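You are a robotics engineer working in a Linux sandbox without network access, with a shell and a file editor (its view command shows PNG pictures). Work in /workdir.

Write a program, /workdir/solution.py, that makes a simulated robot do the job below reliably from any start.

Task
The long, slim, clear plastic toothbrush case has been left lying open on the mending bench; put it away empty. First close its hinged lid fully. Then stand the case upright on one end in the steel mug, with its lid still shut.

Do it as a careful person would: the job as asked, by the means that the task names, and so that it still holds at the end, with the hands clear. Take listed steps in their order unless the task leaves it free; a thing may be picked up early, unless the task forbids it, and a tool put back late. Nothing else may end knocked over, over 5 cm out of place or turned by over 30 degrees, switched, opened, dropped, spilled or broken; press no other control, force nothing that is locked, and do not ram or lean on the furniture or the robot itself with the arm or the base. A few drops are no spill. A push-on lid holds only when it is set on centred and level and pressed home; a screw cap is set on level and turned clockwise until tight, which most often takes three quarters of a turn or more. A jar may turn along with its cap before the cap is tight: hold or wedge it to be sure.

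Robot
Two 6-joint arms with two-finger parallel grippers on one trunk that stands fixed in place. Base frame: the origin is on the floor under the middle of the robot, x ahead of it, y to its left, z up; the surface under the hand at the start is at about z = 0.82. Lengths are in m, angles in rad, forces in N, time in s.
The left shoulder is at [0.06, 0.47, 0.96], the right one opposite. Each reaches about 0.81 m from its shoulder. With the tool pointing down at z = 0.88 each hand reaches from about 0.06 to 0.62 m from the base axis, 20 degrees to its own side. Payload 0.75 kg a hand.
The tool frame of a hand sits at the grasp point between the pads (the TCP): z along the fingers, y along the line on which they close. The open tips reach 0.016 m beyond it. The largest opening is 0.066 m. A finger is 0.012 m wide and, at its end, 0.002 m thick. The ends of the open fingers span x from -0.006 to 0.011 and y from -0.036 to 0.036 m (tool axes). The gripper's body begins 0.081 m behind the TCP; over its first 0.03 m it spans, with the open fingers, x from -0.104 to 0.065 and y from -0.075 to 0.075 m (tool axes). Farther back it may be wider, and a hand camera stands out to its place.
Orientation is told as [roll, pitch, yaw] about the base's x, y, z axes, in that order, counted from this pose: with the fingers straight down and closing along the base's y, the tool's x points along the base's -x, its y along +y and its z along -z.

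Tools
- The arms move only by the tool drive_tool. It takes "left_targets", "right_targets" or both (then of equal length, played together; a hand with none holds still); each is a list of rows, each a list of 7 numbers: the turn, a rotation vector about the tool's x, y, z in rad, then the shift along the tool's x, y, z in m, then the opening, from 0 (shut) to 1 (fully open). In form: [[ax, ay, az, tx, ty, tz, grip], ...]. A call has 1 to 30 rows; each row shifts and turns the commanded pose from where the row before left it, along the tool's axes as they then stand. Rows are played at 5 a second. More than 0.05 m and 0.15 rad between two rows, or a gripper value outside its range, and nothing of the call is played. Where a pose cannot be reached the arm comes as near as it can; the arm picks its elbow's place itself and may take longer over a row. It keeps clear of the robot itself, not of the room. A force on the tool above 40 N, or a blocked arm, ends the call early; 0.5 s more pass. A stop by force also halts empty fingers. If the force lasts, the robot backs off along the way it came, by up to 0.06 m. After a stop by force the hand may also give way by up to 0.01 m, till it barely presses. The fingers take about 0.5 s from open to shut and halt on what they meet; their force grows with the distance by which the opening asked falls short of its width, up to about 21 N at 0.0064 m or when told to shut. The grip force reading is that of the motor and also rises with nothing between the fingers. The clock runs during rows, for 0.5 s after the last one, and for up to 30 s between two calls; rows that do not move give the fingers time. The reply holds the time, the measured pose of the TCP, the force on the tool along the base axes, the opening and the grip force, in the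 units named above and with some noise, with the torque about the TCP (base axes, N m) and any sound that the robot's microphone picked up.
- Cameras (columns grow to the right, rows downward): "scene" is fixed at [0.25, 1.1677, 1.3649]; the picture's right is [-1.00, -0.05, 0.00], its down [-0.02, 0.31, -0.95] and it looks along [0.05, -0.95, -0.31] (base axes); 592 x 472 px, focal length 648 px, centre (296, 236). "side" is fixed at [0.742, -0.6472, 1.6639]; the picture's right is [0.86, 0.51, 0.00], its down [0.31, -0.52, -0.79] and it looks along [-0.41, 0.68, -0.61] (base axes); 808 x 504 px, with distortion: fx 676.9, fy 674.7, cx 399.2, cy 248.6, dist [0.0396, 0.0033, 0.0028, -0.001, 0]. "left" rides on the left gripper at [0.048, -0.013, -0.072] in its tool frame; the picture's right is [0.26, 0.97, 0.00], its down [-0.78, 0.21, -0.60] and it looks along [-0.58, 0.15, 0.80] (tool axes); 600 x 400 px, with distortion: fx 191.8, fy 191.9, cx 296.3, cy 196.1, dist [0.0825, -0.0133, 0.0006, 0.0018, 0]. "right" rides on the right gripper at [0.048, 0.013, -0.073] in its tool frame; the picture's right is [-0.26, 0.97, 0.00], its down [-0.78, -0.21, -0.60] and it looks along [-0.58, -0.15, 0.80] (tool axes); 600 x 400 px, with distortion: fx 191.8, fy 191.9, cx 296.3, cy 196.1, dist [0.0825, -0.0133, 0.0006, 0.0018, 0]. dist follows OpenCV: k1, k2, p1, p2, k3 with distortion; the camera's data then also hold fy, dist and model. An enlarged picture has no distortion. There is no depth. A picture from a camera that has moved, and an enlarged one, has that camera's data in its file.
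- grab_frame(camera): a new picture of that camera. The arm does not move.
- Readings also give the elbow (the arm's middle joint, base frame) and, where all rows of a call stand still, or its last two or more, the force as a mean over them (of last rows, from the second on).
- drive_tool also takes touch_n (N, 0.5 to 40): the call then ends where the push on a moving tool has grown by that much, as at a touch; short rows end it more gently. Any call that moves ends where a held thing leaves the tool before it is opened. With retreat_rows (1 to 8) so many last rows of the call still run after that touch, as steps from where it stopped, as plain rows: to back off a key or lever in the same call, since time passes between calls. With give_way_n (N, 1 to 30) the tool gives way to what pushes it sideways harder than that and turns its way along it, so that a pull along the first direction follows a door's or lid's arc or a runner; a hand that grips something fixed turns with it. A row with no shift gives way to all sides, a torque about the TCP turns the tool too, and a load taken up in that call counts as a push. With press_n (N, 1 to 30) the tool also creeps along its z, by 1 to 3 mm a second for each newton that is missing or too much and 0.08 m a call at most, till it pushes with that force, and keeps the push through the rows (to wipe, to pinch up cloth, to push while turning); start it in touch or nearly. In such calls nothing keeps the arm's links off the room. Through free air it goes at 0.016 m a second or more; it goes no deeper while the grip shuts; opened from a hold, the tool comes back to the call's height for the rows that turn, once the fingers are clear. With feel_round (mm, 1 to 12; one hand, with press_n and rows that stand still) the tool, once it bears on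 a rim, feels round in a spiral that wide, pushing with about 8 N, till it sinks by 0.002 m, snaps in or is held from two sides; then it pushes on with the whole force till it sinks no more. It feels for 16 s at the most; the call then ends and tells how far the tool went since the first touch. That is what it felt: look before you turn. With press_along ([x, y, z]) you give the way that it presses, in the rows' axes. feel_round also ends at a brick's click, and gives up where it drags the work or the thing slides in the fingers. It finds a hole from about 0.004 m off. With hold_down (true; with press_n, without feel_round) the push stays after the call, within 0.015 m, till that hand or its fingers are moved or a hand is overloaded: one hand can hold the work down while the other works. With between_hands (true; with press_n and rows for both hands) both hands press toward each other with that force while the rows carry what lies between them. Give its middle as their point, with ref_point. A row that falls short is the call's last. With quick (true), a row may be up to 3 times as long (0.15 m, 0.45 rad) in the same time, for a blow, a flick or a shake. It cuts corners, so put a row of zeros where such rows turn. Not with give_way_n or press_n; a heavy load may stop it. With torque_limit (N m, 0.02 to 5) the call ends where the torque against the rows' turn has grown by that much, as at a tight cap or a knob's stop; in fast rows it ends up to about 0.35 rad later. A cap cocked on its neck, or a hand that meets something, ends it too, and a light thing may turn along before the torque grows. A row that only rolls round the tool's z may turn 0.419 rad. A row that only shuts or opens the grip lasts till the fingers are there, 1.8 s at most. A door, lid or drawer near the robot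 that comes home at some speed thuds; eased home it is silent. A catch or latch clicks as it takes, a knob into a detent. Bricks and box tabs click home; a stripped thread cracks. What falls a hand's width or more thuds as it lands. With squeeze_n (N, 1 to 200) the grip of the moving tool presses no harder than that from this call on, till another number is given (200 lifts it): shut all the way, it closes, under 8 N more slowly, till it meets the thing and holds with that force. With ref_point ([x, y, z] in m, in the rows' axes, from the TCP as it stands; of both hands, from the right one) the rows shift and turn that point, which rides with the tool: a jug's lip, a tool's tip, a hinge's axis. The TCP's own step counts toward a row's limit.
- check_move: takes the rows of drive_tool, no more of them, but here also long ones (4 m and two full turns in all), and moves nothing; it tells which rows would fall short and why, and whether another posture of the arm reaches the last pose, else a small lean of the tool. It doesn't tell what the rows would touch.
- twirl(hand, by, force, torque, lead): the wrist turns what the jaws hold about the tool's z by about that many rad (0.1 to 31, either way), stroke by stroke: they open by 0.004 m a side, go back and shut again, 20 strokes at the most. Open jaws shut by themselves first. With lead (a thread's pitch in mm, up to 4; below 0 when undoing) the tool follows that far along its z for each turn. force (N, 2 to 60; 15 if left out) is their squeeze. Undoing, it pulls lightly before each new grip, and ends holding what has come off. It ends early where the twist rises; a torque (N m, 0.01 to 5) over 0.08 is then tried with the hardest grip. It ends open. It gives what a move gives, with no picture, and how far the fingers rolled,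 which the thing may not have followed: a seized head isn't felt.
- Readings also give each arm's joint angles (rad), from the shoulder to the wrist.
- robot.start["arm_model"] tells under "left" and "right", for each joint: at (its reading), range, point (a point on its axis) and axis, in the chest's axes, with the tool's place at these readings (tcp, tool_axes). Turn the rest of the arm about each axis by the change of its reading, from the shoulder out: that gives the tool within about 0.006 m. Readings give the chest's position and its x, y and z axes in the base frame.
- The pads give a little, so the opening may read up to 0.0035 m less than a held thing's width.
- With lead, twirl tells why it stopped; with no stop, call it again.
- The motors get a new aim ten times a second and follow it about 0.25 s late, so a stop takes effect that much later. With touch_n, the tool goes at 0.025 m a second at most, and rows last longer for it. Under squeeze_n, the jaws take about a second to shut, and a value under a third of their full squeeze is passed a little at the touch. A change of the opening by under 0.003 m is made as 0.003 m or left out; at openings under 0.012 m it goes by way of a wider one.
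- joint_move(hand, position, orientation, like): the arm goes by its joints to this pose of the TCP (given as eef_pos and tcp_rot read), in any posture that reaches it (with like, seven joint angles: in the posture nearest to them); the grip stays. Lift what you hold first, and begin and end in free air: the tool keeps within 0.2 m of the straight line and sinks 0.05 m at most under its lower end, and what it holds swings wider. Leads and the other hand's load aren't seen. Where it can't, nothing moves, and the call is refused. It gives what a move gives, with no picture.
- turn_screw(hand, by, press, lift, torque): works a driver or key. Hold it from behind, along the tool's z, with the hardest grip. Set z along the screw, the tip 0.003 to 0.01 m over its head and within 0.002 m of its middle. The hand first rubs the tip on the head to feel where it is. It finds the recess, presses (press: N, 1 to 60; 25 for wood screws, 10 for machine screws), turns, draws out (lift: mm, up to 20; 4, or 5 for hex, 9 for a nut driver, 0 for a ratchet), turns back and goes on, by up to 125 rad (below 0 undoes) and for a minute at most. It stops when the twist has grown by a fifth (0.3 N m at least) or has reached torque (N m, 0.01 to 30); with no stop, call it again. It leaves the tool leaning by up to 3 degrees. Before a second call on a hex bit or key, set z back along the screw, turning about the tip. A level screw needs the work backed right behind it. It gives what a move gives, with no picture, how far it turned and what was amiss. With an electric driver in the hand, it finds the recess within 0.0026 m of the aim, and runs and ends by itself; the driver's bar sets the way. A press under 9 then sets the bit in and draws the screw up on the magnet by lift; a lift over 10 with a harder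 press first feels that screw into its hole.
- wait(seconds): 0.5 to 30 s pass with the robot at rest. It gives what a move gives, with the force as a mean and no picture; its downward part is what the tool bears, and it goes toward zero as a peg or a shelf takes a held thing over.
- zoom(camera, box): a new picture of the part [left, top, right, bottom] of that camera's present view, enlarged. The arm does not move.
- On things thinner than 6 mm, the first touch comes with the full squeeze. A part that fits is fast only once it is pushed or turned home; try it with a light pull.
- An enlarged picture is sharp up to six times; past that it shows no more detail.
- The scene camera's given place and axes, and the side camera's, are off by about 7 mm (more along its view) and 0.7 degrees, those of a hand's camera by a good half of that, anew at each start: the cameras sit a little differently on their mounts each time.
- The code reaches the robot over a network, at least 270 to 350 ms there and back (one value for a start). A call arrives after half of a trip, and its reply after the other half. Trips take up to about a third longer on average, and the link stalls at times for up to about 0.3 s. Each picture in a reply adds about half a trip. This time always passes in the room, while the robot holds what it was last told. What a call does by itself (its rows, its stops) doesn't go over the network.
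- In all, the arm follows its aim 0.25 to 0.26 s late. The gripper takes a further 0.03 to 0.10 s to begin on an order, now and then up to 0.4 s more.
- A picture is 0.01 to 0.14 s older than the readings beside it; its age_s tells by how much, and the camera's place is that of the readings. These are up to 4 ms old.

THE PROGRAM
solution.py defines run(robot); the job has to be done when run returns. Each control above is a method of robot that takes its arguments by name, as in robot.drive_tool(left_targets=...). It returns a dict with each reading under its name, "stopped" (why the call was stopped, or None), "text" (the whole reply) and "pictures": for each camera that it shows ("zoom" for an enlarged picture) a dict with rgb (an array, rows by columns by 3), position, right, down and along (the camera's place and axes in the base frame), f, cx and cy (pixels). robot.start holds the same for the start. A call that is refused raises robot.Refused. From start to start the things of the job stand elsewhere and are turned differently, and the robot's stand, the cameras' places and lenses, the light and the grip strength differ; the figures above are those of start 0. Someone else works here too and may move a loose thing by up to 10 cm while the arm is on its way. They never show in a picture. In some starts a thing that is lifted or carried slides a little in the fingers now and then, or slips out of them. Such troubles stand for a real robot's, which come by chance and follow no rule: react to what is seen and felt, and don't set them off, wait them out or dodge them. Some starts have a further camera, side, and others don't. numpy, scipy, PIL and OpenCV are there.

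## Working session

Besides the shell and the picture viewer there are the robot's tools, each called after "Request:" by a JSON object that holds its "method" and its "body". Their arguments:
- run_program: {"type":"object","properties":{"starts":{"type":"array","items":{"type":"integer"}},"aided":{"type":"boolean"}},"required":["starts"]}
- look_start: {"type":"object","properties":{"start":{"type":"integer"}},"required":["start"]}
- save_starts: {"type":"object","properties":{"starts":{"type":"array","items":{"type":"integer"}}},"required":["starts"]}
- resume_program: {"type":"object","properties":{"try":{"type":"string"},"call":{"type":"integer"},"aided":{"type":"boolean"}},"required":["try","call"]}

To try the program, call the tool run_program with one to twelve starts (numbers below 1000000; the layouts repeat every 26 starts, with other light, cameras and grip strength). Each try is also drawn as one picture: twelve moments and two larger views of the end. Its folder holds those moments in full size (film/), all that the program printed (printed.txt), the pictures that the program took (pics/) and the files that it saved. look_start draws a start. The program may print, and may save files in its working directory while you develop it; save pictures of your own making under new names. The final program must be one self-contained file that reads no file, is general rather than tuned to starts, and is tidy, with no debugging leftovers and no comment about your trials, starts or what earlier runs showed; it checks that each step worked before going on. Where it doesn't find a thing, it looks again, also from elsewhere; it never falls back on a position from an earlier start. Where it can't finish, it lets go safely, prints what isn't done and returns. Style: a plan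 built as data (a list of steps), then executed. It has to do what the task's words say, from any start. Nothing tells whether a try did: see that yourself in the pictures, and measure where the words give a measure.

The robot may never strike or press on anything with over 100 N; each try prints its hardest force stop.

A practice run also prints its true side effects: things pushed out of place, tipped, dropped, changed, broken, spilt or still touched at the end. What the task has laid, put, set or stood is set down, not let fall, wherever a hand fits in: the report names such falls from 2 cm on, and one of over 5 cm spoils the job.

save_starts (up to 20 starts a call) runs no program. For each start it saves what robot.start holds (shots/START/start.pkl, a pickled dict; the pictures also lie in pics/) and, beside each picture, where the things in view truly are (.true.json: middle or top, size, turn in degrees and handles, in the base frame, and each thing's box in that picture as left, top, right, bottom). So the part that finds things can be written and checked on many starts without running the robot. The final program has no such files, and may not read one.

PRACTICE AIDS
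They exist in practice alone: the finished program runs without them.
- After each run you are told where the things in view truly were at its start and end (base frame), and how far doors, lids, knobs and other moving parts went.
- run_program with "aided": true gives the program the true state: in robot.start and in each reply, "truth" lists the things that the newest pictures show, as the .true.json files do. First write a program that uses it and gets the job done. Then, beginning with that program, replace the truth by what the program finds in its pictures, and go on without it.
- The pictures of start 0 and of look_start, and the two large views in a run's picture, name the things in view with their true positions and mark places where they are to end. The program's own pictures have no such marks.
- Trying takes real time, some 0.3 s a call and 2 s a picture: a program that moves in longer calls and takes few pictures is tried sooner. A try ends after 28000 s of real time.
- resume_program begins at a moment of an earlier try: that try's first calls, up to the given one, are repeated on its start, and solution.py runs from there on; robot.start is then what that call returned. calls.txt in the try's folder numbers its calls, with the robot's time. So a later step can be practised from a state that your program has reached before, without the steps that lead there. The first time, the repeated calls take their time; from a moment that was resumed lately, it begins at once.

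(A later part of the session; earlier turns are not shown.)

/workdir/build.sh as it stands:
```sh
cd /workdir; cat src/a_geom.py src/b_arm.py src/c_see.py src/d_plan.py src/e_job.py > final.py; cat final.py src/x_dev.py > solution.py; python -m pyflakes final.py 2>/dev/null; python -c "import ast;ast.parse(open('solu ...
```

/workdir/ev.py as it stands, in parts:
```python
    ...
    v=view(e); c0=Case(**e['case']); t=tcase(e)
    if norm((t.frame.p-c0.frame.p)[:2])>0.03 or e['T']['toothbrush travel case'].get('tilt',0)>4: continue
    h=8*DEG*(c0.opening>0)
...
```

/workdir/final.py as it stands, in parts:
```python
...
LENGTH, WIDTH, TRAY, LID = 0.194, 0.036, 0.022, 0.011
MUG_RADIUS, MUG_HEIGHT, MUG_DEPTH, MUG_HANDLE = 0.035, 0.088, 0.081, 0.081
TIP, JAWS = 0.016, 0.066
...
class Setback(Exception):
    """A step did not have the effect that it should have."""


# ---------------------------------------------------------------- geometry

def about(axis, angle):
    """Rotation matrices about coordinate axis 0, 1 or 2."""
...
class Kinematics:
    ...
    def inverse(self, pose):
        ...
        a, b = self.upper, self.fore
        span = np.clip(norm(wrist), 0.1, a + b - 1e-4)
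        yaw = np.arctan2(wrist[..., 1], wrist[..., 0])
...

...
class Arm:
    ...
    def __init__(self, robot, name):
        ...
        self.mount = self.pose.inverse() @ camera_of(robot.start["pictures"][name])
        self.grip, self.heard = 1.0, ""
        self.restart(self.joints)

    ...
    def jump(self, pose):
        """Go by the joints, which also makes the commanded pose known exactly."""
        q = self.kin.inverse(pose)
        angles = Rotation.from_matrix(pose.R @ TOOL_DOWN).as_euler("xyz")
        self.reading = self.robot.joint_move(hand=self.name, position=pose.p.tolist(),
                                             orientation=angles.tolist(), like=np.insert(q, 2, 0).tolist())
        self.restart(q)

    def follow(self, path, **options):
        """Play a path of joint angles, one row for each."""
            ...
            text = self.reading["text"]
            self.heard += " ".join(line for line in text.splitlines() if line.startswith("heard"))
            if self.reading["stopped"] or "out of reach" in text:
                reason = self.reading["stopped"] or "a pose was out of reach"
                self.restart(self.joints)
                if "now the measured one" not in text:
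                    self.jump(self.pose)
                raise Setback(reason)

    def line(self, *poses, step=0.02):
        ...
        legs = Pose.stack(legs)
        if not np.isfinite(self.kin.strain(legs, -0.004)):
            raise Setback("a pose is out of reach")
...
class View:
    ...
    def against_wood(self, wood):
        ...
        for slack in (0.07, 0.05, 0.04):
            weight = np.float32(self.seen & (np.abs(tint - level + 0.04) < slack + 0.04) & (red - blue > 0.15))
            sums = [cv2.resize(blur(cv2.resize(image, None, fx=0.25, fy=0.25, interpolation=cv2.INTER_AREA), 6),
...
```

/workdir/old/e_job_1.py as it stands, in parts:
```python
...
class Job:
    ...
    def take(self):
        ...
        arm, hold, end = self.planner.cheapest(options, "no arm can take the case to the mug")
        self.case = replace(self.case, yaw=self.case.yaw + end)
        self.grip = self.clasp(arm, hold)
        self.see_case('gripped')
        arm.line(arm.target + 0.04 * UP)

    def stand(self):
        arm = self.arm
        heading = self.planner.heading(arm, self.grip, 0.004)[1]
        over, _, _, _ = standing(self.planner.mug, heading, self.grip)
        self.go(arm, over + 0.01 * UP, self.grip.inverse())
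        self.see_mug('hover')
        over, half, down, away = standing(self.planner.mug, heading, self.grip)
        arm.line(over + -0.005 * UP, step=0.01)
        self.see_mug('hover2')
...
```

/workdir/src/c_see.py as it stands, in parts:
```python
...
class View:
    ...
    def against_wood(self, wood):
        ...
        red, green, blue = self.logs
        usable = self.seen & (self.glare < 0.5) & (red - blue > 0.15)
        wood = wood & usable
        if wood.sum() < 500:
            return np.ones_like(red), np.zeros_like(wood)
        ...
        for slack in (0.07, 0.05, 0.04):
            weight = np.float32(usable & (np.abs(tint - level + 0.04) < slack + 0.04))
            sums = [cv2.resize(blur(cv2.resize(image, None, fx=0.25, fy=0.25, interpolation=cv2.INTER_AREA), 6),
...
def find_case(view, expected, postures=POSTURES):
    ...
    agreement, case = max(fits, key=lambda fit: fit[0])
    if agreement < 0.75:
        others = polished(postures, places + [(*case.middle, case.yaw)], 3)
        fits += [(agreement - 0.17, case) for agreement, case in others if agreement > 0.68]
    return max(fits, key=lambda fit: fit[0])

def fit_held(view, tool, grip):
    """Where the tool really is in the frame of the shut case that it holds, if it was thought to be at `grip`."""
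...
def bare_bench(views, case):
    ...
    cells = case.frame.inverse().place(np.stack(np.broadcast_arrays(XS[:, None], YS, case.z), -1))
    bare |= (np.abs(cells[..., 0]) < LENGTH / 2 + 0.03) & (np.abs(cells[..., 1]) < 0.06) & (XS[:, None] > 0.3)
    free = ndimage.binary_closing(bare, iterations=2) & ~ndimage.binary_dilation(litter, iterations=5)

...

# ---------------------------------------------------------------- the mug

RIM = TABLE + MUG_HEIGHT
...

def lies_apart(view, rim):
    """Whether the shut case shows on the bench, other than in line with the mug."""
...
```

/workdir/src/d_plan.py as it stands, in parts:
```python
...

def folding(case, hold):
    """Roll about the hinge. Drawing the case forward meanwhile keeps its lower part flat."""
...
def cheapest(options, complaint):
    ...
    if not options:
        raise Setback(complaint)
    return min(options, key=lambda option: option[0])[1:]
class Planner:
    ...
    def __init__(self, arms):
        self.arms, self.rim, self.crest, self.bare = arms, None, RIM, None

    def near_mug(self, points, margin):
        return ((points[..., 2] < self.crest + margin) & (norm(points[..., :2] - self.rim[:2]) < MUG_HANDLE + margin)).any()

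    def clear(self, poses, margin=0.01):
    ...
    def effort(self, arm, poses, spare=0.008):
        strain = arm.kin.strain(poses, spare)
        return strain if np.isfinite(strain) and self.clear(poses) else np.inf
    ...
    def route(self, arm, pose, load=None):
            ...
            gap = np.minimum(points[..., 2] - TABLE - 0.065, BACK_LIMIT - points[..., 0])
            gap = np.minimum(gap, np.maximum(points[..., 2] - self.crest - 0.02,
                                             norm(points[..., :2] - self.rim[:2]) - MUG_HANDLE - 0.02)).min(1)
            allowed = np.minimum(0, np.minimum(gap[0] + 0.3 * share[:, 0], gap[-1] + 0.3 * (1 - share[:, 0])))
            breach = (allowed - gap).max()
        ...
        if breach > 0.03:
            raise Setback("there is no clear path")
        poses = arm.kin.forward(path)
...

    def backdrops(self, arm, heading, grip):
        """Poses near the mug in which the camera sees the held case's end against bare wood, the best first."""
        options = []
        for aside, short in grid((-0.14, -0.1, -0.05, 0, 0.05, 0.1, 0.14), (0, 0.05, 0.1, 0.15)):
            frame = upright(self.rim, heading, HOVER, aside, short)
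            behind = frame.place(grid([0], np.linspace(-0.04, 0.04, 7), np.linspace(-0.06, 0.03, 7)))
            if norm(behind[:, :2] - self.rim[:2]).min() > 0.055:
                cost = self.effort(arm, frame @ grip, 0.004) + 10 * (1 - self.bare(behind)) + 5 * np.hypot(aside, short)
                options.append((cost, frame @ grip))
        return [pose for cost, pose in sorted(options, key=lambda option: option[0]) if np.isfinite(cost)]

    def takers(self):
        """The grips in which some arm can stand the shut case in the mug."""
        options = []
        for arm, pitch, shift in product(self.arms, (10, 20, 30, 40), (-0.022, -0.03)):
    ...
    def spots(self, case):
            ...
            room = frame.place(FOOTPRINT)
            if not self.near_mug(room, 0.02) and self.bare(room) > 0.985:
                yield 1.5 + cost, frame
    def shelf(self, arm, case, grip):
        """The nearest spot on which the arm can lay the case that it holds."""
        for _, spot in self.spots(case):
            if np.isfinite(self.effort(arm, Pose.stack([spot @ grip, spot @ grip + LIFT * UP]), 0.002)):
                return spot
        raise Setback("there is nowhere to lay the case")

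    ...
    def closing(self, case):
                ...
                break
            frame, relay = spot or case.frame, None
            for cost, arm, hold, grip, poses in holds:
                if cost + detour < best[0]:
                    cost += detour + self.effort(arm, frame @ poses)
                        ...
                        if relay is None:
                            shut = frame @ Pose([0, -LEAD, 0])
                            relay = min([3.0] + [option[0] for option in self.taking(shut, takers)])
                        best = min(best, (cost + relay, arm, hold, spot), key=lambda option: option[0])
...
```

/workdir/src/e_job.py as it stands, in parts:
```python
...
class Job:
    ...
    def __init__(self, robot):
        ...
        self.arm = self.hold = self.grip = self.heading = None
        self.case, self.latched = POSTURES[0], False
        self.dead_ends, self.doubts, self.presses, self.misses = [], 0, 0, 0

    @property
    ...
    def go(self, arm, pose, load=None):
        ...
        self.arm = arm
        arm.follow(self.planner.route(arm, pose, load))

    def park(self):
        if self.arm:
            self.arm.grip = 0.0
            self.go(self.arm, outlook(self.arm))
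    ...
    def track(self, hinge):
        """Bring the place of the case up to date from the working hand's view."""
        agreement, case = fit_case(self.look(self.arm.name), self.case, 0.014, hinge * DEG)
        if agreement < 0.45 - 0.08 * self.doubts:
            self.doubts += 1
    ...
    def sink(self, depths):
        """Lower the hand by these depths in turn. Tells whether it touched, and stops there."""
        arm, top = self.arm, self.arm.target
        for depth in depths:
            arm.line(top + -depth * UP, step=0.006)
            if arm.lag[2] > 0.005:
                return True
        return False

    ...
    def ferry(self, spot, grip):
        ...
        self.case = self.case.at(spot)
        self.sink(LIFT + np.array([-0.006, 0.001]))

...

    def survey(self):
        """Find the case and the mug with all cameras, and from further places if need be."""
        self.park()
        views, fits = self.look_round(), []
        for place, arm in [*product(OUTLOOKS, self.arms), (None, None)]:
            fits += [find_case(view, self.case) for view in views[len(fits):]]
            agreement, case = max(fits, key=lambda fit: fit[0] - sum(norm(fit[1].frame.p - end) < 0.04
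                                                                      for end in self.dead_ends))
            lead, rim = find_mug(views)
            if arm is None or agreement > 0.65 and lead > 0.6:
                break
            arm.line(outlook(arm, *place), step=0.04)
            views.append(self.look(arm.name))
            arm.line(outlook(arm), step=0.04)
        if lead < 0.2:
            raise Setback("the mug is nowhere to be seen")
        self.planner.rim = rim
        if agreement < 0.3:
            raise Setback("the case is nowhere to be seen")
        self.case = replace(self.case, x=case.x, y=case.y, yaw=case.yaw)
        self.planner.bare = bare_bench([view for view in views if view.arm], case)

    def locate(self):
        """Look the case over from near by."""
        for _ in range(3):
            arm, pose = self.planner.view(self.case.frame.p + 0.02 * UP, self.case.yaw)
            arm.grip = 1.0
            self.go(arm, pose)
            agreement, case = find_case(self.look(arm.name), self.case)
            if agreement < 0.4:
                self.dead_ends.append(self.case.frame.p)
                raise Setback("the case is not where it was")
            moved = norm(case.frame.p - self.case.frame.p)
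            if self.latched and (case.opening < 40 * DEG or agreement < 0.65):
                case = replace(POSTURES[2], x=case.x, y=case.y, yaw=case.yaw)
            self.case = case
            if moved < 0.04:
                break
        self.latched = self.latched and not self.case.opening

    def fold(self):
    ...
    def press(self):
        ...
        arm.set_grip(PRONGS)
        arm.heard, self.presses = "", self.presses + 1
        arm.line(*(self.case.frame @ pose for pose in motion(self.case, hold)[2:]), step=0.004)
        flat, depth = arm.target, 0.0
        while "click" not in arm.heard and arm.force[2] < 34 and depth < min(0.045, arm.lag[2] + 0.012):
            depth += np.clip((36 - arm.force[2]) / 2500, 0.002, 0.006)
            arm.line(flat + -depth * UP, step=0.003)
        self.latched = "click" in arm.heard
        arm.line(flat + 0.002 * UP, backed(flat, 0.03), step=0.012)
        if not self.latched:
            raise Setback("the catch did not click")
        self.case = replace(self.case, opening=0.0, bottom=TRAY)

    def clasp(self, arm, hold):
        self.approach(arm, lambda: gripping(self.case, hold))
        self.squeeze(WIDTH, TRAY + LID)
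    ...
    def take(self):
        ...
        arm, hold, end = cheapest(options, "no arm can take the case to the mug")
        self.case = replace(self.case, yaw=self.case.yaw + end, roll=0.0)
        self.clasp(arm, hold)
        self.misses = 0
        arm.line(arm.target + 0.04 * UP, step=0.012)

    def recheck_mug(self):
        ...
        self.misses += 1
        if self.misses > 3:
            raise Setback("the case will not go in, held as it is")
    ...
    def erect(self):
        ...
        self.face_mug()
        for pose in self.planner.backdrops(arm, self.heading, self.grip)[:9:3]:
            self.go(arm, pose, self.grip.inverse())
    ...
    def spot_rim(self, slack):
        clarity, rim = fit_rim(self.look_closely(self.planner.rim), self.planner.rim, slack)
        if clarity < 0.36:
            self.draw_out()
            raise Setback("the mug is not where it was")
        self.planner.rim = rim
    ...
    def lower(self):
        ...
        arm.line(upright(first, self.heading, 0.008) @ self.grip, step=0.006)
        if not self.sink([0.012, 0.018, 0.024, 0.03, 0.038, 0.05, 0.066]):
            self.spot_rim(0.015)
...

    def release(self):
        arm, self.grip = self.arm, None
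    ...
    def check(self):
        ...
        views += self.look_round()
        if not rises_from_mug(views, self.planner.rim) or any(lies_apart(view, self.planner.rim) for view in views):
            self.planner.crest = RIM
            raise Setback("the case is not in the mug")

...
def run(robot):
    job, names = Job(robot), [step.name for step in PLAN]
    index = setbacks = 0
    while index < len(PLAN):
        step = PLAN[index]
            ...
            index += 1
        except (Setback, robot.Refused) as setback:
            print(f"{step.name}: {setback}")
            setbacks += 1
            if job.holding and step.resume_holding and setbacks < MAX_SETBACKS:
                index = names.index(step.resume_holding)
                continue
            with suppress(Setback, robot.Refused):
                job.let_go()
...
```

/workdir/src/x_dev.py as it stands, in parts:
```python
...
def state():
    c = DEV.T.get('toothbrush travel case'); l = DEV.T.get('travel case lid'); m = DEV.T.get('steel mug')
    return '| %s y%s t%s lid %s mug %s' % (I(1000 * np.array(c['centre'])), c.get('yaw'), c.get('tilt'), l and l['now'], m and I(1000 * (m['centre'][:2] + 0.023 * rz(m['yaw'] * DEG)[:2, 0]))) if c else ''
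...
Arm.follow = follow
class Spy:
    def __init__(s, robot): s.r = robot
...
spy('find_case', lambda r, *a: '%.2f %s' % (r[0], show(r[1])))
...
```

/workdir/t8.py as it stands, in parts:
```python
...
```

```bash
cd /workdir; python - <<'E'
def sub(path, *pairs):
    s=open(path).read()
    for a,b in pairs:
        assert s.count(a)==1,(path,s.count(a),a)
        s=s.replace(a,b)
    open(path,'w').write(s)
def between(path,a,b,new):
    s=open(path).read(); i=s.index(a); j=s.index(b,i) if b else len(s); open(path,'w').write(s[:i]+new+s[j:])

sub('src/a_geom.py',
('''    """A step did not have the effect that it should have."""
''','''    """A step did not have the effect that it should have."""


class Impasse(Setback):
    """No plan keeps the margins that are asked for."""
'''),
("0.1, a + b - 1e-4)","0.1, a + b - 0.003)"),
("MUG_RADIUS, MUG_HEIGHT, MUG_DEPTH, MUG_HANDLE = 0.035, 0.088, 0.081, 0.081","MUG_RADIUS, MUG_HEIGHT, MUG_DEPTH, HANDLE = 0.035, 0.088, 0.081, 0.046"))

sub('src/b_arm.py',
('self.grip, self.heard = 1.0, ""','self.grip, self.clicked = 1.0, False'),
('''        q = self.kin.inverse(pose)
        angles = Rotation.from_matrix(pose.R @ TOOL_DOWN).as_euler("xyz")
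        self.reading = self.robot.joint_move(hand=self.name, position=pose.p.tolist(),
                                             orientation=angles.tolist(), like=np.insert(q, 2, 0).tolist())
''','''        q = self.kin.inverse(pose)
        q = q + self.losses(q)[0]
        pose = self.kin.forward(q)
        angles = Rotation.from_matrix(pose.R @ TOOL_DOWN).as_euler("xyz")
        self.reading = self.robot.joint_move(hand=self.name, position=pose.p.tolist(),
                                             orientation=angles.tolist(), like=np.insert(q, 2, 0).tolist())
'''),
('''            self.heard += " ".join(line for line in text.splitlines() if line.startswith("heard"))
''','''            self.clicked |= any(line.startswith("heard") and "click" in line for line in text.splitlines())
'''),
('''                if "now the measured one" not in text:
                    self.jump(self.pose)
''','''                self.jump(self.pose)
'''),
("self.kin.strain(legs, -0.004)","self.kin.strain(legs, -0.02)"))

sub('src/c_see.py',
('''        usable = self.seen & (self.glare < 0.5) & (red - blue > 0.15)
        wood = wood & usable
''',''),
("np.float32(usable & (np.abs(tint - level + 0.04) < slack + 0.04))","np.float32(self.seen & (np.abs(tint - level + 0.04) < slack + 0.04) & (red - blue > 0.15))"),
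('''    if agreement < 0.75:
        others''','''    surprise = 0.17 if expected.bottom == TRAY else 0.0
    if agreement < 0.92 - surprise:
        others'''),
("fits += [(agreement - 0.17, case)","fits += [(agreement - surprise, case)"),
('''def fit_held(''','''def consensus(fits, dead_ends=()):
    """The case that most cameras agree on, at the mean of their places, and how much speaks for it."""
    weights = np.array([max(agreement, 0.01) ** 2 for agreement, _ in fits])
    middles = np.array([case.middle for _, case in fits])
    shares = weights * (norm(middles[:, None] - middles) < 0.07)
    support = shares.sum(1) - [0.5 * sum(norm(middle - end) < 0.05 for end in dead_ends) for middle in middles]
    best = (support + weights).argmax()
    case = fits[best][1]
    return support[best], case.centred(*np.average(middles, 0, shares[best]), case.yaw)


def fit_held('''),
('''    bare |= (np.abs(cells[..., 0]) < LENGTH / 2 + 0.03) & (np.abs(cells[..., 1]) < 0.06) & (XS[:, None] > 0.3)
''','''    bare |= (np.abs(cells[..., 0]) < LENGTH / 2 + 0.03) & (np.abs(cells[..., 1]) < 0.06) & (XS[:, None] > 0.3)
'''),
('''# ---------------------------------------------------------------- the mug
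''','''def front_edge(views):
    """How far ahead the bench begins, by the camera that puts it farthest."""
    edges = []
    for view in views:
        wood = ndimage.uniform_filter(view.from_above([view.bare], TABLE)[0], 9)[:, np.abs(YS) < 0.3] > 0.45
        edges.append(np.percentile(XS[wood.argmax(0)], 40))
    return np.clip(max(edges), 0.29, 0.35)


# ---------------------------------------------------------------- the mug
'''))
between('src/c_see.py','def lies_apart',None,'''def lies_apart(views, rim):
    """Whether several cameras see the shut case on the bench, other than in line with the mug."""
    fits = []
    for view in views:
        agreement, case = find_case(view, POSTURES[2], postures=[])
        sight = np.linspace(view.camera.p, case.frame.p, 100)
        fits.append((agreement * (norm(sight[:, :2] - rim[:2]).min() > 0.05), case))
    return consensus(fits)[0] > 1.1
''')

sub('src/d_plan.py',
('raise Setback(complaint)','raise Impasse(complaint)'),
('raise Setback("there is no clear path")','raise Impasse("there is no clear path")'),
('''        self.arms, self.rim, self.crest, self.bare = arms, None, RIM, None

    def near_mug(self, points, margin):
        return ((points[..., 2] < self.crest + margin) & (norm(points[..., :2] - self.rim[:2]) < MUG_HANDLE + margin)).any()
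''','''        self.arms, self.caution = arms, 1.0
        self.rim, self.crest = None, RIM
        self.bare, self.edge = None, None

    def from_mug(self, points):
        """How far points keep from the mug and what stands in it, wherever its handle may be."""
        return np.maximum(points[..., 2] - self.crest,
                          norm(points[..., :2] - self.rim[:2]) - MUG_RADIUS - self.caution * HANDLE)

    def near_mug(self, points, margin):
        return self.from_mug(points).min() < margin

    def well_on_bench(self, frame):
        return frame.p[0] > self.edge + 0.04 * self.caution
'''),
("strain = arm.kin.strain(poses, spare)","strain = arm.kin.strain(poses, spare - 0.012 * (1 - self.caution))"),
('''            gap = np.minimum(gap, np.maximum(points[..., 2] - self.crest - 0.02,
                                             norm(points[..., :2] - self.rim[:2]) - MUG_HANDLE - 0.02)).min(1)
''','''            gap = np.minimum(gap, self.from_mug(points) - 0.02).min(1)
'''),
("if not self.near_mug(room, 0.02) and self.bare(room) > 0.985:","if self.well_on_bench(frame) and not self.near_mug(room, 0.02) and self.bare(room) > 0.885 + 0.1 * self.caution:"),
("for _, spot in self.spots(case):\n            if np.isfinite(self.effort(arm, Pose.stack([spot @ grip, spot @ grip + LIFT * UP]), 0.002)):",
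 "for _, spot in chain([(0, case.frame)], self.spots(case)):\n            poses = Pose.stack([spot @ grip, spot @ grip + LIFT * UP])\n            if np.isfinite(self.effort(arm, poses, 0.0)) and not self.near_mug(spot.place(OUTLINE), 0.0):"),
('raise Setback("there is nowhere to lay the case")','raise Impasse("there is nowhere to lay the case")'),
('''            frame, relay = spot or case.frame, None
            for cost, arm, hold, grip, poses in holds:''','''            frame, relay = spot or case.frame, None
            shut = frame @ Pose([0, -LEAD - 0.006, 0])
            for cost, arm, hold, grip, poses in holds if self.well_on_bench(shut) else []:'''),
('''                            shut = frame @ Pose([0, -LEAD, 0])
''',''))
between('src/d_plan.py','    def backdrops','    def takers','''    def backdrops(self, arm, heading, grip):
        """Poses near the mug in which the camera sees the held case's end against bare wood, the best first."""
        options, patch = [], grid([LENGTH / 2], np.linspace(-0.03, 0.03, 5), np.linspace(-0.015, 0.035, 5))
        for aside, short in grid(np.arange(-0.2, 0.21, 0.04), np.arange(-0.08, 0.17, 0.04)):
            frame = upright(self.rim, heading, HOVER, aside, short)
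            camera, around = (frame @ grip @ arm.mount).p, frame.place(patch)
            behind = camera + (around - camera) * (TABLE - camera[2]) / (around[:, 2:] - camera[2])
            hidden = (behind[:, 0] < self.edge + 0.02) | (norm(behind[:, :2] - self.rim[:2]) < 0.07)
            cost = 10 * (1 - self.bare(behind) + hidden.mean()) + 4 * np.hypot(aside, short)
            if not self.near_mug(frame.place(OUTLINE), 0.02):
                options.append((cost + 0.5 * self.effort(arm, frame @ grip, 0.004), frame @ grip))
        return [pose for cost, pose in sorted(options, key=lambda option: option[0]) if np.isfinite(cost)]

''')

sub('src/e_job.py',
('''        self.case, self.latched = POSTURES[0], False
        self.dead_ends, self.doubts, self.presses, self.misses = [], 0, 0, 0
''','''        self.case, self.dead_ends = POSTURES[0], []
        self.doubts = self.presses = self.regrips = self.misses = 0

    @property
    def latched(self):
        return any(arm.clicked for arm in self.arms)
'''),
('''        arm.follow(self.planner.route(arm, pose, load))
''','''        arm.follow(self.planner.route(arm, pose, load))
        if norm(arm.lag) > 0.01:
            arm.jump(pose)
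            arm.line(pose)
'''),
('''fit_case(self.look(self.arm.name), self.case, 0.014, hinge * DEG)
        if agreement < 0.45 - 0.08 * self.doubts:''','''refit_case(self.look(self.arm.name), self.case, 0.014, hinge * DEG)
        if agreement < max(0.5 - 0.08 * self.doubts, 0.2):'''),
('''        arm, top = self.arm, self.arm.target
        for depth in depths:
            arm.line(top + -depth * UP, step=0.006)
            if arm.lag[2] > 0.005:
                return True
''','''        arm, top, free = self.arm, self.arm.target, self.arm.lag[2]
        for depth in depths:
            arm.line(top + -depth * UP, step=0.006)
            free = min(free, arm.lag[2])
            if arm.lag[2] > 0.005 + np.clip(free, 0, 0.003):
                return True
'''),
("self.sink(LIFT + np.array([-0.006, 0.001]))","self.sink(LIFT + np.array([-0.018, -0.006, 0.001]))"),
('''        arm.heard, self.presses = "", self.presses + 1
''','''        self.presses += 1
'''),
('''        while "click" not in arm.heard and arm.force[2] < 34 and depth < min(0.045, arm.lag[2] + 0.012):
            depth += np.clip((36 - arm.force[2]) / 2500, 0.002, 0.006)
            arm.line(flat + -depth * UP, step=0.003)
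        self.latched = "click" in arm.heard
''','''        while not self.latched and arm.force[2] < 37 and depth < min(0.05, arm.lag[2] + 0.012):
            depth += np.clip((38 - arm.force[2]) / 2500, 0.0015, 0.006)
            arm.line(flat + -depth * UP, step=0.003)
'''),
('''            raise Setback("the catch did not click")
        self.case = replace(self.case, opening=0.0, bottom=TRAY)

    def clasp(self, arm, hold):
''','''            raise Setback("the catch did not click")

    def clasp(self, arm, hold):
        self.case = replace(self.case, opening=0.0, bottom=TRAY, roll=0.0)
'''),
('''        self.case = replace(self.case, yaw=self.case.yaw + end, roll=0.0)
        self.clasp(arm, hold)
        self.misses = 0
        arm.line(arm.target + 0.04 * UP, step=0.012)
''','''        self.case = replace(self.case, yaw=self.case.yaw + end)
        self.clasp(arm, hold)
        self.misses = 0
        arm.line(arm.target + 0.04 * UP, step=0.012)
        agreement, grip = fit_held(self.look(arm.name), arm.pose, self.grip)
        if agreement > 0.4:
            self.grip = grip
        slide = gripping(self.case, hold)[-1].inverse() @ self.grip
        slid = self.grip.p - gripping(self.case, hold)[-1].p
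        if self.regrips < 2 and (abs(slid[0]) > 0.025 or slid[2] > 0.013 or slide.R[2, 2] < np.cos(10 * DEG)):
            self.regrips += 1
            raise Setback("the case has slid in the fingers")
'''),
("if self.misses > 3:","if self.misses > 2 + self.regrips // 2:"),
("self.planner.backdrops(arm, self.heading, self.grip)[:9:3]","self.planner.backdrops(arm, self.heading, self.grip)[:6:2]"),
('''        if clarity < 0.36:
            self.draw_out()
''','''        if clarity < max(0.36 - 0.03 * self.doubts, 0.27):
            self.doubts += 1
            self.draw_out()
'''),
('''        if not rises_from_mug(views, self.planner.rim) or any(lies_apart(view, self.planner.rim) for view in views):
            self.planner.crest = RIM
''','''        if not rises_from_mug(views, self.planner.rim) or lies_apart(views, self.planner.rim):
'''),
('''        except (Setback, robot.Refused) as setback:
            print(f"{step.name}: {setback}")
            setbacks += 1
''','''        except troubles as setback:
            print(f"{step.name}: {setback}")
            setbacks += 1
            job.planner.caution *= 0.6 if isinstance(setback, Impasse) else 1
'''),
("with suppress(Setback, robot.Refused):","with suppress(*troubles):"),
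("    index = setbacks = 0\n","    index, setbacks, troubles = 0, 0, (Setback, robot.Refused, ValueError, cv2.error)\n"))
between('src/e_job.py','    def survey','    def fold','''    def survey(self):
        """Find the case and the mug with all cameras, and from further places if need be."""
        self.park()
        views, fits = self.look_round(), []
        for place, arm in [*product(OUTLOOKS, self.arms), (None, None)]:
            fits += [find_case(view, self.case) for view in views[len(fits):]]
            support, case = consensus(fits, self.dead_ends)
            lead, rim = find_mug(views)
            if arm is None or support > 0.6 and lead > 0.6:
                break
            arm.line(outlook(arm, *place), step=0.04)
            views.append(self.look(arm.name))
            arm.line(outlook(arm), step=0.04)
        if lead < 0.2:
            raise Setback("the mug is nowhere to be seen")
        self.planner.rim = rim
        if support < 0.15:
            self.dead_ends = []
            raise Setback("the case is nowhere to be seen")
        self.case = replace(self.case, z=TABLE).centred(*case.middle, case.yaw)
        self.planner.bare = bare_bench([view for view in views if view.arm], case)
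        self.planner.edge = front_edge([view for view in views if view.arm][:2])

    def locate(self):
        """Look the case over from near by, and from other sides if it does not show clearly."""
        expected, fits = self.case, []
        for slant in (0, 0, 50, -50):
            arm, pose = self.planner.view(expected.frame.p + 0.02 * UP, expected.yaw + slant * DEG)
            arm.grip = 1.0
            self.go(arm, pose)
            agreement, case = find_case(self.look(arm.name), expected)
            fits.append((agreement, case))
            if agreement < 0.4 or agreement > 0.7 and norm(case.middle - expected.middle) < 0.04:
                break
            expected = expected.centred(*case.middle, case.yaw)
        agreement, case = max(reversed(fits), key=lambda fit: min(fit[0], 0.8))
        if agreement < 0.45:
            self.dead_ends.append(self.case.middle)
            raise Setback("the case is not where it was")
        if norm(case.middle - self.case.middle) > 0.03:
            self.doubts = 0
        if self.latched and (case.opening < 40 * DEG or agreement < 0.65):
            case = replace(POSTURES[2], x=case.x, y=case.y, yaw=case.yaw)
        else:
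            for arm in self.arms:
                arm.clicked = False
        self.case, self.planner.crest = case, RIM

''')
between('src/e_job.py','        if not self.sink([0.012, 0.018','    def release','''        if self.sink([0.012, 0.018, 0.024, 0.03, 0.038]):
            self.draw_out()
            raise Setback("the case met the mug's rim")
        if self.sink([0.01, 0.02, 0.028]):
            return
        self.spot_rim(0.03)
        if norm(planner.rim[:2] - first[:2]) < 0.011:
            askew = np.clip(np.cross(UP, planner.rim - first) / (high - arm.pose.p[2]), -0.09, 0.09)
            arm.line(Pose(planner.rim, turn(askew)) @ upright(np.zeros(3), self.heading, -0.064) @ self.grip, step=0.006)
        if not self.sink(np.arange(0.008, 0.055, 0.005)):
            self.draw_out()
            raise Setback("the case did not reach the mug's floor")

''')
sub('src/x_dev.py',
('''    global fit_case
    f = fit_case''','''    global refit_case
    f = refit_case'''),("    fit_case = g\n","    refit_case = g\n"),("finally: fit_case = f","finally: refit_case = f"),
("spy('rises_from_mug', lambda r, *a: r)","spy('rises_from_mug', lambda r, *a: r)\nspy('front_edge', lambda r, *a: r)\nspy('consensus', lambda r, *a: '%.2f %s' % (r[0], show(r[1])))"),
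("        except Setback as e: say('SETBACK', e); raise","        except Setback as e: say('SETBACK', e); raise\n        except Exception: say('SETBACK', traceback.format_exc()); raise"),
("class Spy:","_jump = Arm.jump\ndef jump(s, pose):\n    _jump(s, pose); say('   JUMP', s.name[0], I(1000 * pose.p), '->', I(1000 * s.pose.p), s.reading['text'].split('\\n')[0][:80])\nArm.jump = jump\nclass Spy:"))
E
sh build.sh; grep -n MUG_HANDLE final.py; python t8.py 013_start7:29; python ev.py '013_start7*' | head -2
cat > tplan.py <<'E'
import json,glob,pickle,time,sys
exec(open('final.py').read())
np.set_printoptions(precision=3,suppress=True)
def truth(s):
    T={}
    for f in glob.glob(f'shots/{s}/pics/*.true.json'):
        for t in json.load(open(f))['things']: T[t['name']]=t
    return T
class Rb: pass
seed=int(sys.argv[1]); rng=np.random.default_rng(seed)
H=lambda a,h:'%s p%d f%d s%.2f '%(a.name[0],round(h.pitch/DEG),h.flip>0,h.shift)
for s in range(26):
    T=truth(s);r=Rb();r.start=pickle.load(open(f'shots/{s}/start.pkl','rb'))
    arms=[Arm(r,h) for h in('left','right')];P=Planner(arms)
    c,m=T['toothbrush travel case'],T['steel mug']
    P.rim=rim0=np.r_[np.array(m['centre'][:2])+0.023*rz(m['yaw']*DEG)[:2,0],RIM]
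    b=T.get('toothbrush',{'centre':[.42,-.3]})['centre']; P.edge=0.33 if seed%2 else 0.31
    P.bare=lambda X:((X[:,0]>0.29)&(X[:,0]<0.55)&~((abs(X[:,0]-b[0])<0.035)&(abs(X[:,1]-b[1])<0.11))).mean()
    case0=c0=Case(*c['centre'][:2],c['yaw']*DEG,110*DEG)
    while seed>1:
        d=rng.uniform(0,6.28); k=rng.uniform(0.03,0.1)*np.array([np.cos(d),np.sin(d),0])
        if rng.random()<0.7: case0=replace(c0,x=c0.x+k[0],y=c0.y+k[1],yaw=c0.yaw+rng.uniform(-.2,.2)); P.rim=rim0
        else: case0=c0; P.rim=rim0+k
        X=case0.frame.place(OUTLINE*[1,1.5,1])
        if X[:,0].min()>0.29 and X[:,0].max()<0.57 and norm(X[:,:2]-P.rim[:2]).min()>0.055 and 0.335<P.rim[0]<0.54: break
    t=time.time()
    for it in range(6):
      case=case0; o='%d case %.2f %.2f %d mug %s '%(s,case.x,case.y,case.yaw/DEG,P.rim[:2])
      for a in arms: a.goal=a.kin.inverse(outlook(a))
      try:
        va,vp=P.view(case.frame.p+[0,0,0.02],case.yaw); P.route(va,vp); va.goal=va.kin.inverse(vp)
        arm,hold,spot=P.closing(case); P.route(arm,case.frame@pinching(case,hold)[0])
        o+='close '+H(arm,hold)
        if spot: 
            case=case.at(spot);o+='-> %.2f %.2f %d '%(case.x,case.y,case.yaw/DEG)
        case=replace(case.shifted(0,-LEAD),opening=55*DEG); arm.goal=arm.kin.inverse(case.frame@leaving(case,hold)[1])
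        cheapest(P.holds(case,sweeping,.004),'sweep')
        case=replace(case.shifted(0,-0.006),opening=8*DEG)
        o+='press '+H(*cheapest(P.holds(case,lambda c,h:pressing(c,h,.026),.004),'press'))
        tk=P.takers()
        try: arm,hold,end=cheapest(P.taking(case.frame,tk),'')
        except Setback:
            arm,hold,spot=P.relaying(case,tk);case=case.at(spot);o+='RELAY %s-> %.2f %.2f %d '%(arm.name[0],case.x,case.y,case.yaw/DEG)
            arm,hold,end=cheapest(P.taking(case.frame,tk),'')
        g=gripping(case,hold)[-1];cost,hd=min(P.headings(arm,g,.004))
        o+='| take '+H(arm,hold)+'%.2f '%cost
        arm.goal=arm.kin.inverse(case.frame@Pose(R=rz(end))@g+0.04*UP)
        B=P.backdrops(arm,hd,g)
        path=P.route(arm,B[0],g.inverse());p=(arm.kin.forward(path)@g.inverse()).p
        o+='B%d %s'%(len(B),p[-1][:2]); break
      except Setback as e: o+='FAIL '+str(e); P.caution*=0.6; why=str(e)
    if it or seed<2 and len(sys.argv)>2 or time.time()-t>15: print(o,'caution %.2f'%P.caution,why if it else '','%.1fs'%(time.time()-t))
E
(python tplan.py 1 v > v/o.txt & python tplan.py 2 > v/n.txt; wait); cat v/o.txt; echo; cat v/n.txt
```

```text
18 good pct [0.585 0.605 0.635 0.696 0.761 0.854]
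[(np.float64(0.58), '013_start7', 10), (np.float64(0.64), '013_start7', 8), (np.float64(0.72), '013_start7', 18), (np.float64(0.73), '013_start7', 24), (np.float64(0.75), '013_start7', 7), (np.float64(0.78), '013_start7', 12), (np.float64(0.8), '013_start7', 9), (np.float64(0.83), '013_start7', 6)]
0 case 0.39 0.03 83 mug [0.441 0.278] close l p10 f1 s0.00 -> 0.39 0.03 128 press l p10 f1 s0.00 | take l p-30 f0 s-0.03 0.04 B76 [0.446 0.411] caution 1.00  0.6s
1 case 0.40 -0.03 100 mug [0.389 0.315] close l p10 f1 s0.04 -> 0.39 0.01 130 press l p10 f1 s0.00 | take l p-30 f0 s-0.03 0.07 B74 [0.46  0.392] caution 1.00  0.9s
2 case 0.44 -0.06 -132 mug [0.362 0.192] close r p10 f1 s0.04 press r p10 f1 s0.00 | take r p-20 f0 s-0.03 0.85 B41 [0.404 0.006] caution 1.00  0.3s
3 case 0.41 0.01 18 mug [0.454 0.338] close r p-20 f0 s-0.04 press r p-10 f0 s0.00 | take l p-30 f0 s-0.03 0.04 B76 [0.439 0.47 ] caution 1.00  0.4s
4 case 0.36 -0.09 75 mug [0.34  0.215] close r p-10 f0 s0.00 press r p0 f0 s0.00 | take l p-30 f0 s-0.03 0.05 B76 [0.436 0.228] caution 1.00  0.3s
5 case 0.43 0.06 165 mug [0.478 0.172] close r p10 f1 s0.04 -> 0.39 -0.06 -120 press r p10 f1 s0.00 | take l p-30 f0 s-0.02 0.07 B64 [0.454 0.331] caution 1.00  0.8s
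6 case 0.44 -0.08 -13 mug [0.456 0.136] close r p-30 f1 s-0.04 press r p0 f1 s0.00 | take r p-20 f0 s-0.03 0.78 B43 [ 0.445 -0.023] caution 1.00  0.6s
7 case 0.42 0.07 -139 mug [0.5   0.301] close r p20 f1 s0.04 -> 0.39 0.03 -109 press l p0 f0 s0.00 | take l p-30 f0 s-0.03 0.04 B68 [0.436 0.449] caution 1.00  0.4s
8 case 0.44 -0.31 138 mug [0.441 0.063] close r p30 f1 s0.00 press r p0 f1 s0.00 | take r p-30 f0 s-0.03 0.34 B54 [ 0.397 -0.089] caution 1.00  0.5s
9 case 0.43 -0.23 20 mug [0.501 0.15 ] close r p0 f0 s0.00 press r p0 f0 s0.00 RELAY r-> 0.39 -0.09 -39 | take l p-30 f0 s-0.03 0.09 B66 [0.486 0.029] caution 1.00  1.0s
10 case 0.46 -0.16 119 mug [0.384 0.046] close r p0 f0 s0.00 -> 0.42 -0.20 0 press r p0 f0 s0.00 | take r p-30 f0 s-0.03 0.20 B56 [ 0.475 -0.051] caution 1.00  1.0s
11 case 0.39 -0.26 103 mug [0.358 0.043] close r p-10 f1 s-0.04 -> 0.39 -0.26 73 press r p0 f1 s0.00 | take r p-30 f0 s-0.03 0.14 B57 [0.462 0.038] caution 1.00  0.8s
12 case 0.43 0.08 132 mug [0.424 0.259] close l p20 f1 s0.00 -> 0.39 -0.00 132 press l p10 f1 s0.00 | take l p-30 f0 s-0.03 0.04 B77 [0.436 0.391] caution 1.00  0.4s
13 case 0.38 -0.22 -99 mug [ 0.511 -0.005] close r p0 f1 s0.00 -> 0.42 -0.22 -99 press r p0 f1 s0.00 | take r p-30 f0 s-0.03 0.30 B55 [ 0.384 -0.082] caution 1.00  0.5s
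14 case 0.40 -0.14 51 mug [0.347 0.1  ] close r p-10 f0 s0.00 press r p0 f0 s0.00 | take r p-20 f0 s-0.03 0.20 B62 [0.449 0.12 ] caution 1.00  0.3s
15 case 0.39 0.11 -151 mug [0.404 0.305] close l p20 f0 s0.00 press l p0 f0 s0.00 | take l p-30 f0 s-0.03 0.05 B76 [0.459 0.418] caution 1.00  0.3s
16 case 0.41 -0.07 -49 mug [0.527 0.264] close l p-30 f0 s-0.04 press r p0 f0 s0.00 | take l p-30 f0 s-0.03 0.06 B63 [0.471 0.415] caution 1.00  0.2s
17 case 0.46 -0.06 81 mug [0.374 0.217] close r p-10 f0 s-0.04 -> 0.39 -0.02 66 press r p-10 f0 s0.00 | take l p-30 f0 s-0.03 0.04 B77 [0.468 0.235] caution 1.00  0.8s
18 case 0.46 -0.00 -142 mug [0.457 0.304] close r p10 f1 s0.04 -> 0.39 -0.00 -112 press r p10 f1 s0.00 | take l p-30 f0 s-0.03 0.04 B76 [0.453 0.436] caution 1.00  0.4s
19 case 0.33 -0.05 -92 mug [0.429 0.283] close r p10 f1 s0.00 -> 0.39 -0.05 -121 press r p10 f1 s0.00 | take l p-30 f0 s-0.03 0.04 B77 [0.434 0.415] caution 1.00  0.6s
20 case 0.44 -0.10 166 mug [0.534 0.263] close r p10 f1 s0.00 -> 0.39 -0.06 -118 press r p0 f1 s0.00 | take l p-30 f0 s-0.03 0.07 B61 [0.442 0.396] caution 1.00  1.1s
21 case 0.37 -0.25 -143 mug [ 0.398 -0.043] close r p0 f1 s0.00 -> 0.39 -0.29 -113 press r p0 f1 s0.00 | take r p-30 f0 s-0.03 0.09 B66 [ 0.478 -0.149] caution 1.00  0.5s
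22 case 0.35 -0.17 76 mug [0.471 0.212] close r p-10 f0 s0.00 press r p0 f0 s0.00 RELAY r-> 0.39 -0.09 91 | take l p-30 f0 s-0.03 0.05 B68 [0.437 0.37 ] caution 1.00  1.0s
23 case 0.41 -0.06 174 mug [0.393 0.272] close r p10 f1 s0.04 -> 0.39 -0.02 -111 press r p10 f1 s0.00 | take l p-30 f0 s-0.03 0.05 B76 [0.471 0.342] caution 1.00  0.6s
24 case 0.43 0.05 -60 mug [0.393 0.416] close l p-10 f0 s-0.04 press l p-10 f0 s0.00 | take l p-30 f0 s-0.03 0.09 B71 [0.454 0.491] caution 1.00  0.3s
25 case 0.36 -0.31 59 mug [ 0.476 -0.115] close r p0 f0 s0.00 press r p0 f0 s0.00 | take r p-30 f0 s-0.03 0.09 B66 [0.451 0.005] caution 1.00  0.3s
```

View /workdir/v/a.png

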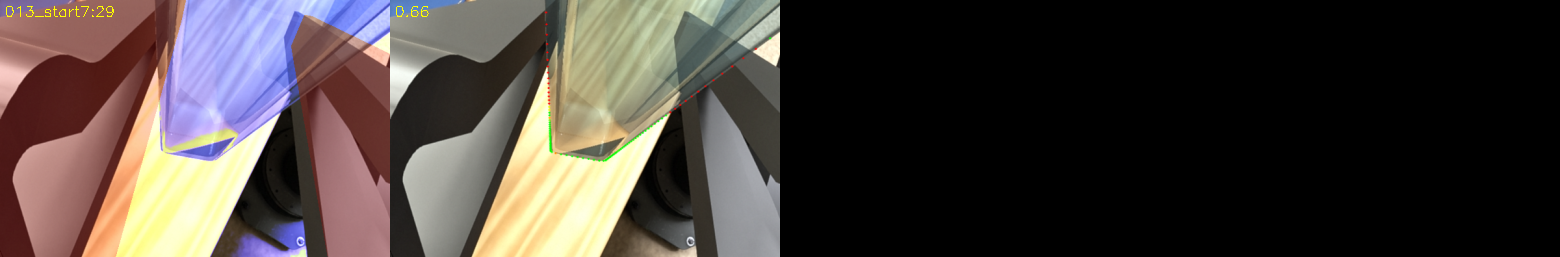

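```bash
cd /workdir; (for s in 3 5 7 9 11; do python tplan.py $s; done > v/o.txt & for s in 4 6 8 10 12; do python tplan.py $s; done > v/n.txt; wait); cat v/o.txt v/n.txt; cat last.sh summ.py
```

```text
6 case 0.46 0.01 -8 mug [0.456 0.136] close l p-40 f0 s-0.04 -> 0.42 0.01 -23 press r p0 f0 s0.00 | take l p-30 f0 s-0.03 0.07 B65 [0.445 0.296] caution 0.22 no arm can close the lid 0.6s
d=$(ls -d runs/* | tail -1); python3 -c "
from mont import mont
import glob
f=sorted(glob.glob('$d/pics/*zoom.png'))
mont(f[:6],'v/a.png',3,0.7,[x[-12:] for x in f])
"
import json,glob,pickle,os
for s in sorted(int(d) for d in os.listdir('shots')):
    T={}
    for f in glob.glob(f'shots/{s}/pics/*.true.json'):
        for t in json.load(open(f))['things']: T[t['name']]=t
    st=pickle.load(open(f'shots/{s}/start.pkl','rb'))
    c=T.get('toothbrush travel case');l=T.get('travel case lid');m=T.get('steel mug');b=T.get('toothbrush')
    print(s,'case',c['centre'],c['size'],c['yaw'],'lid',l['centre'],l['axis'],l['pivot'],l['now'],l['handles'])
    print('    mug',m['centre'],m['size'],m['yaw'],'brush',b and (b['centre'],b['yaw']), list(st['pictures']), st['left_eef_pos'],st['right_eef_pos'], st['pictures']['scene']['position'])
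```

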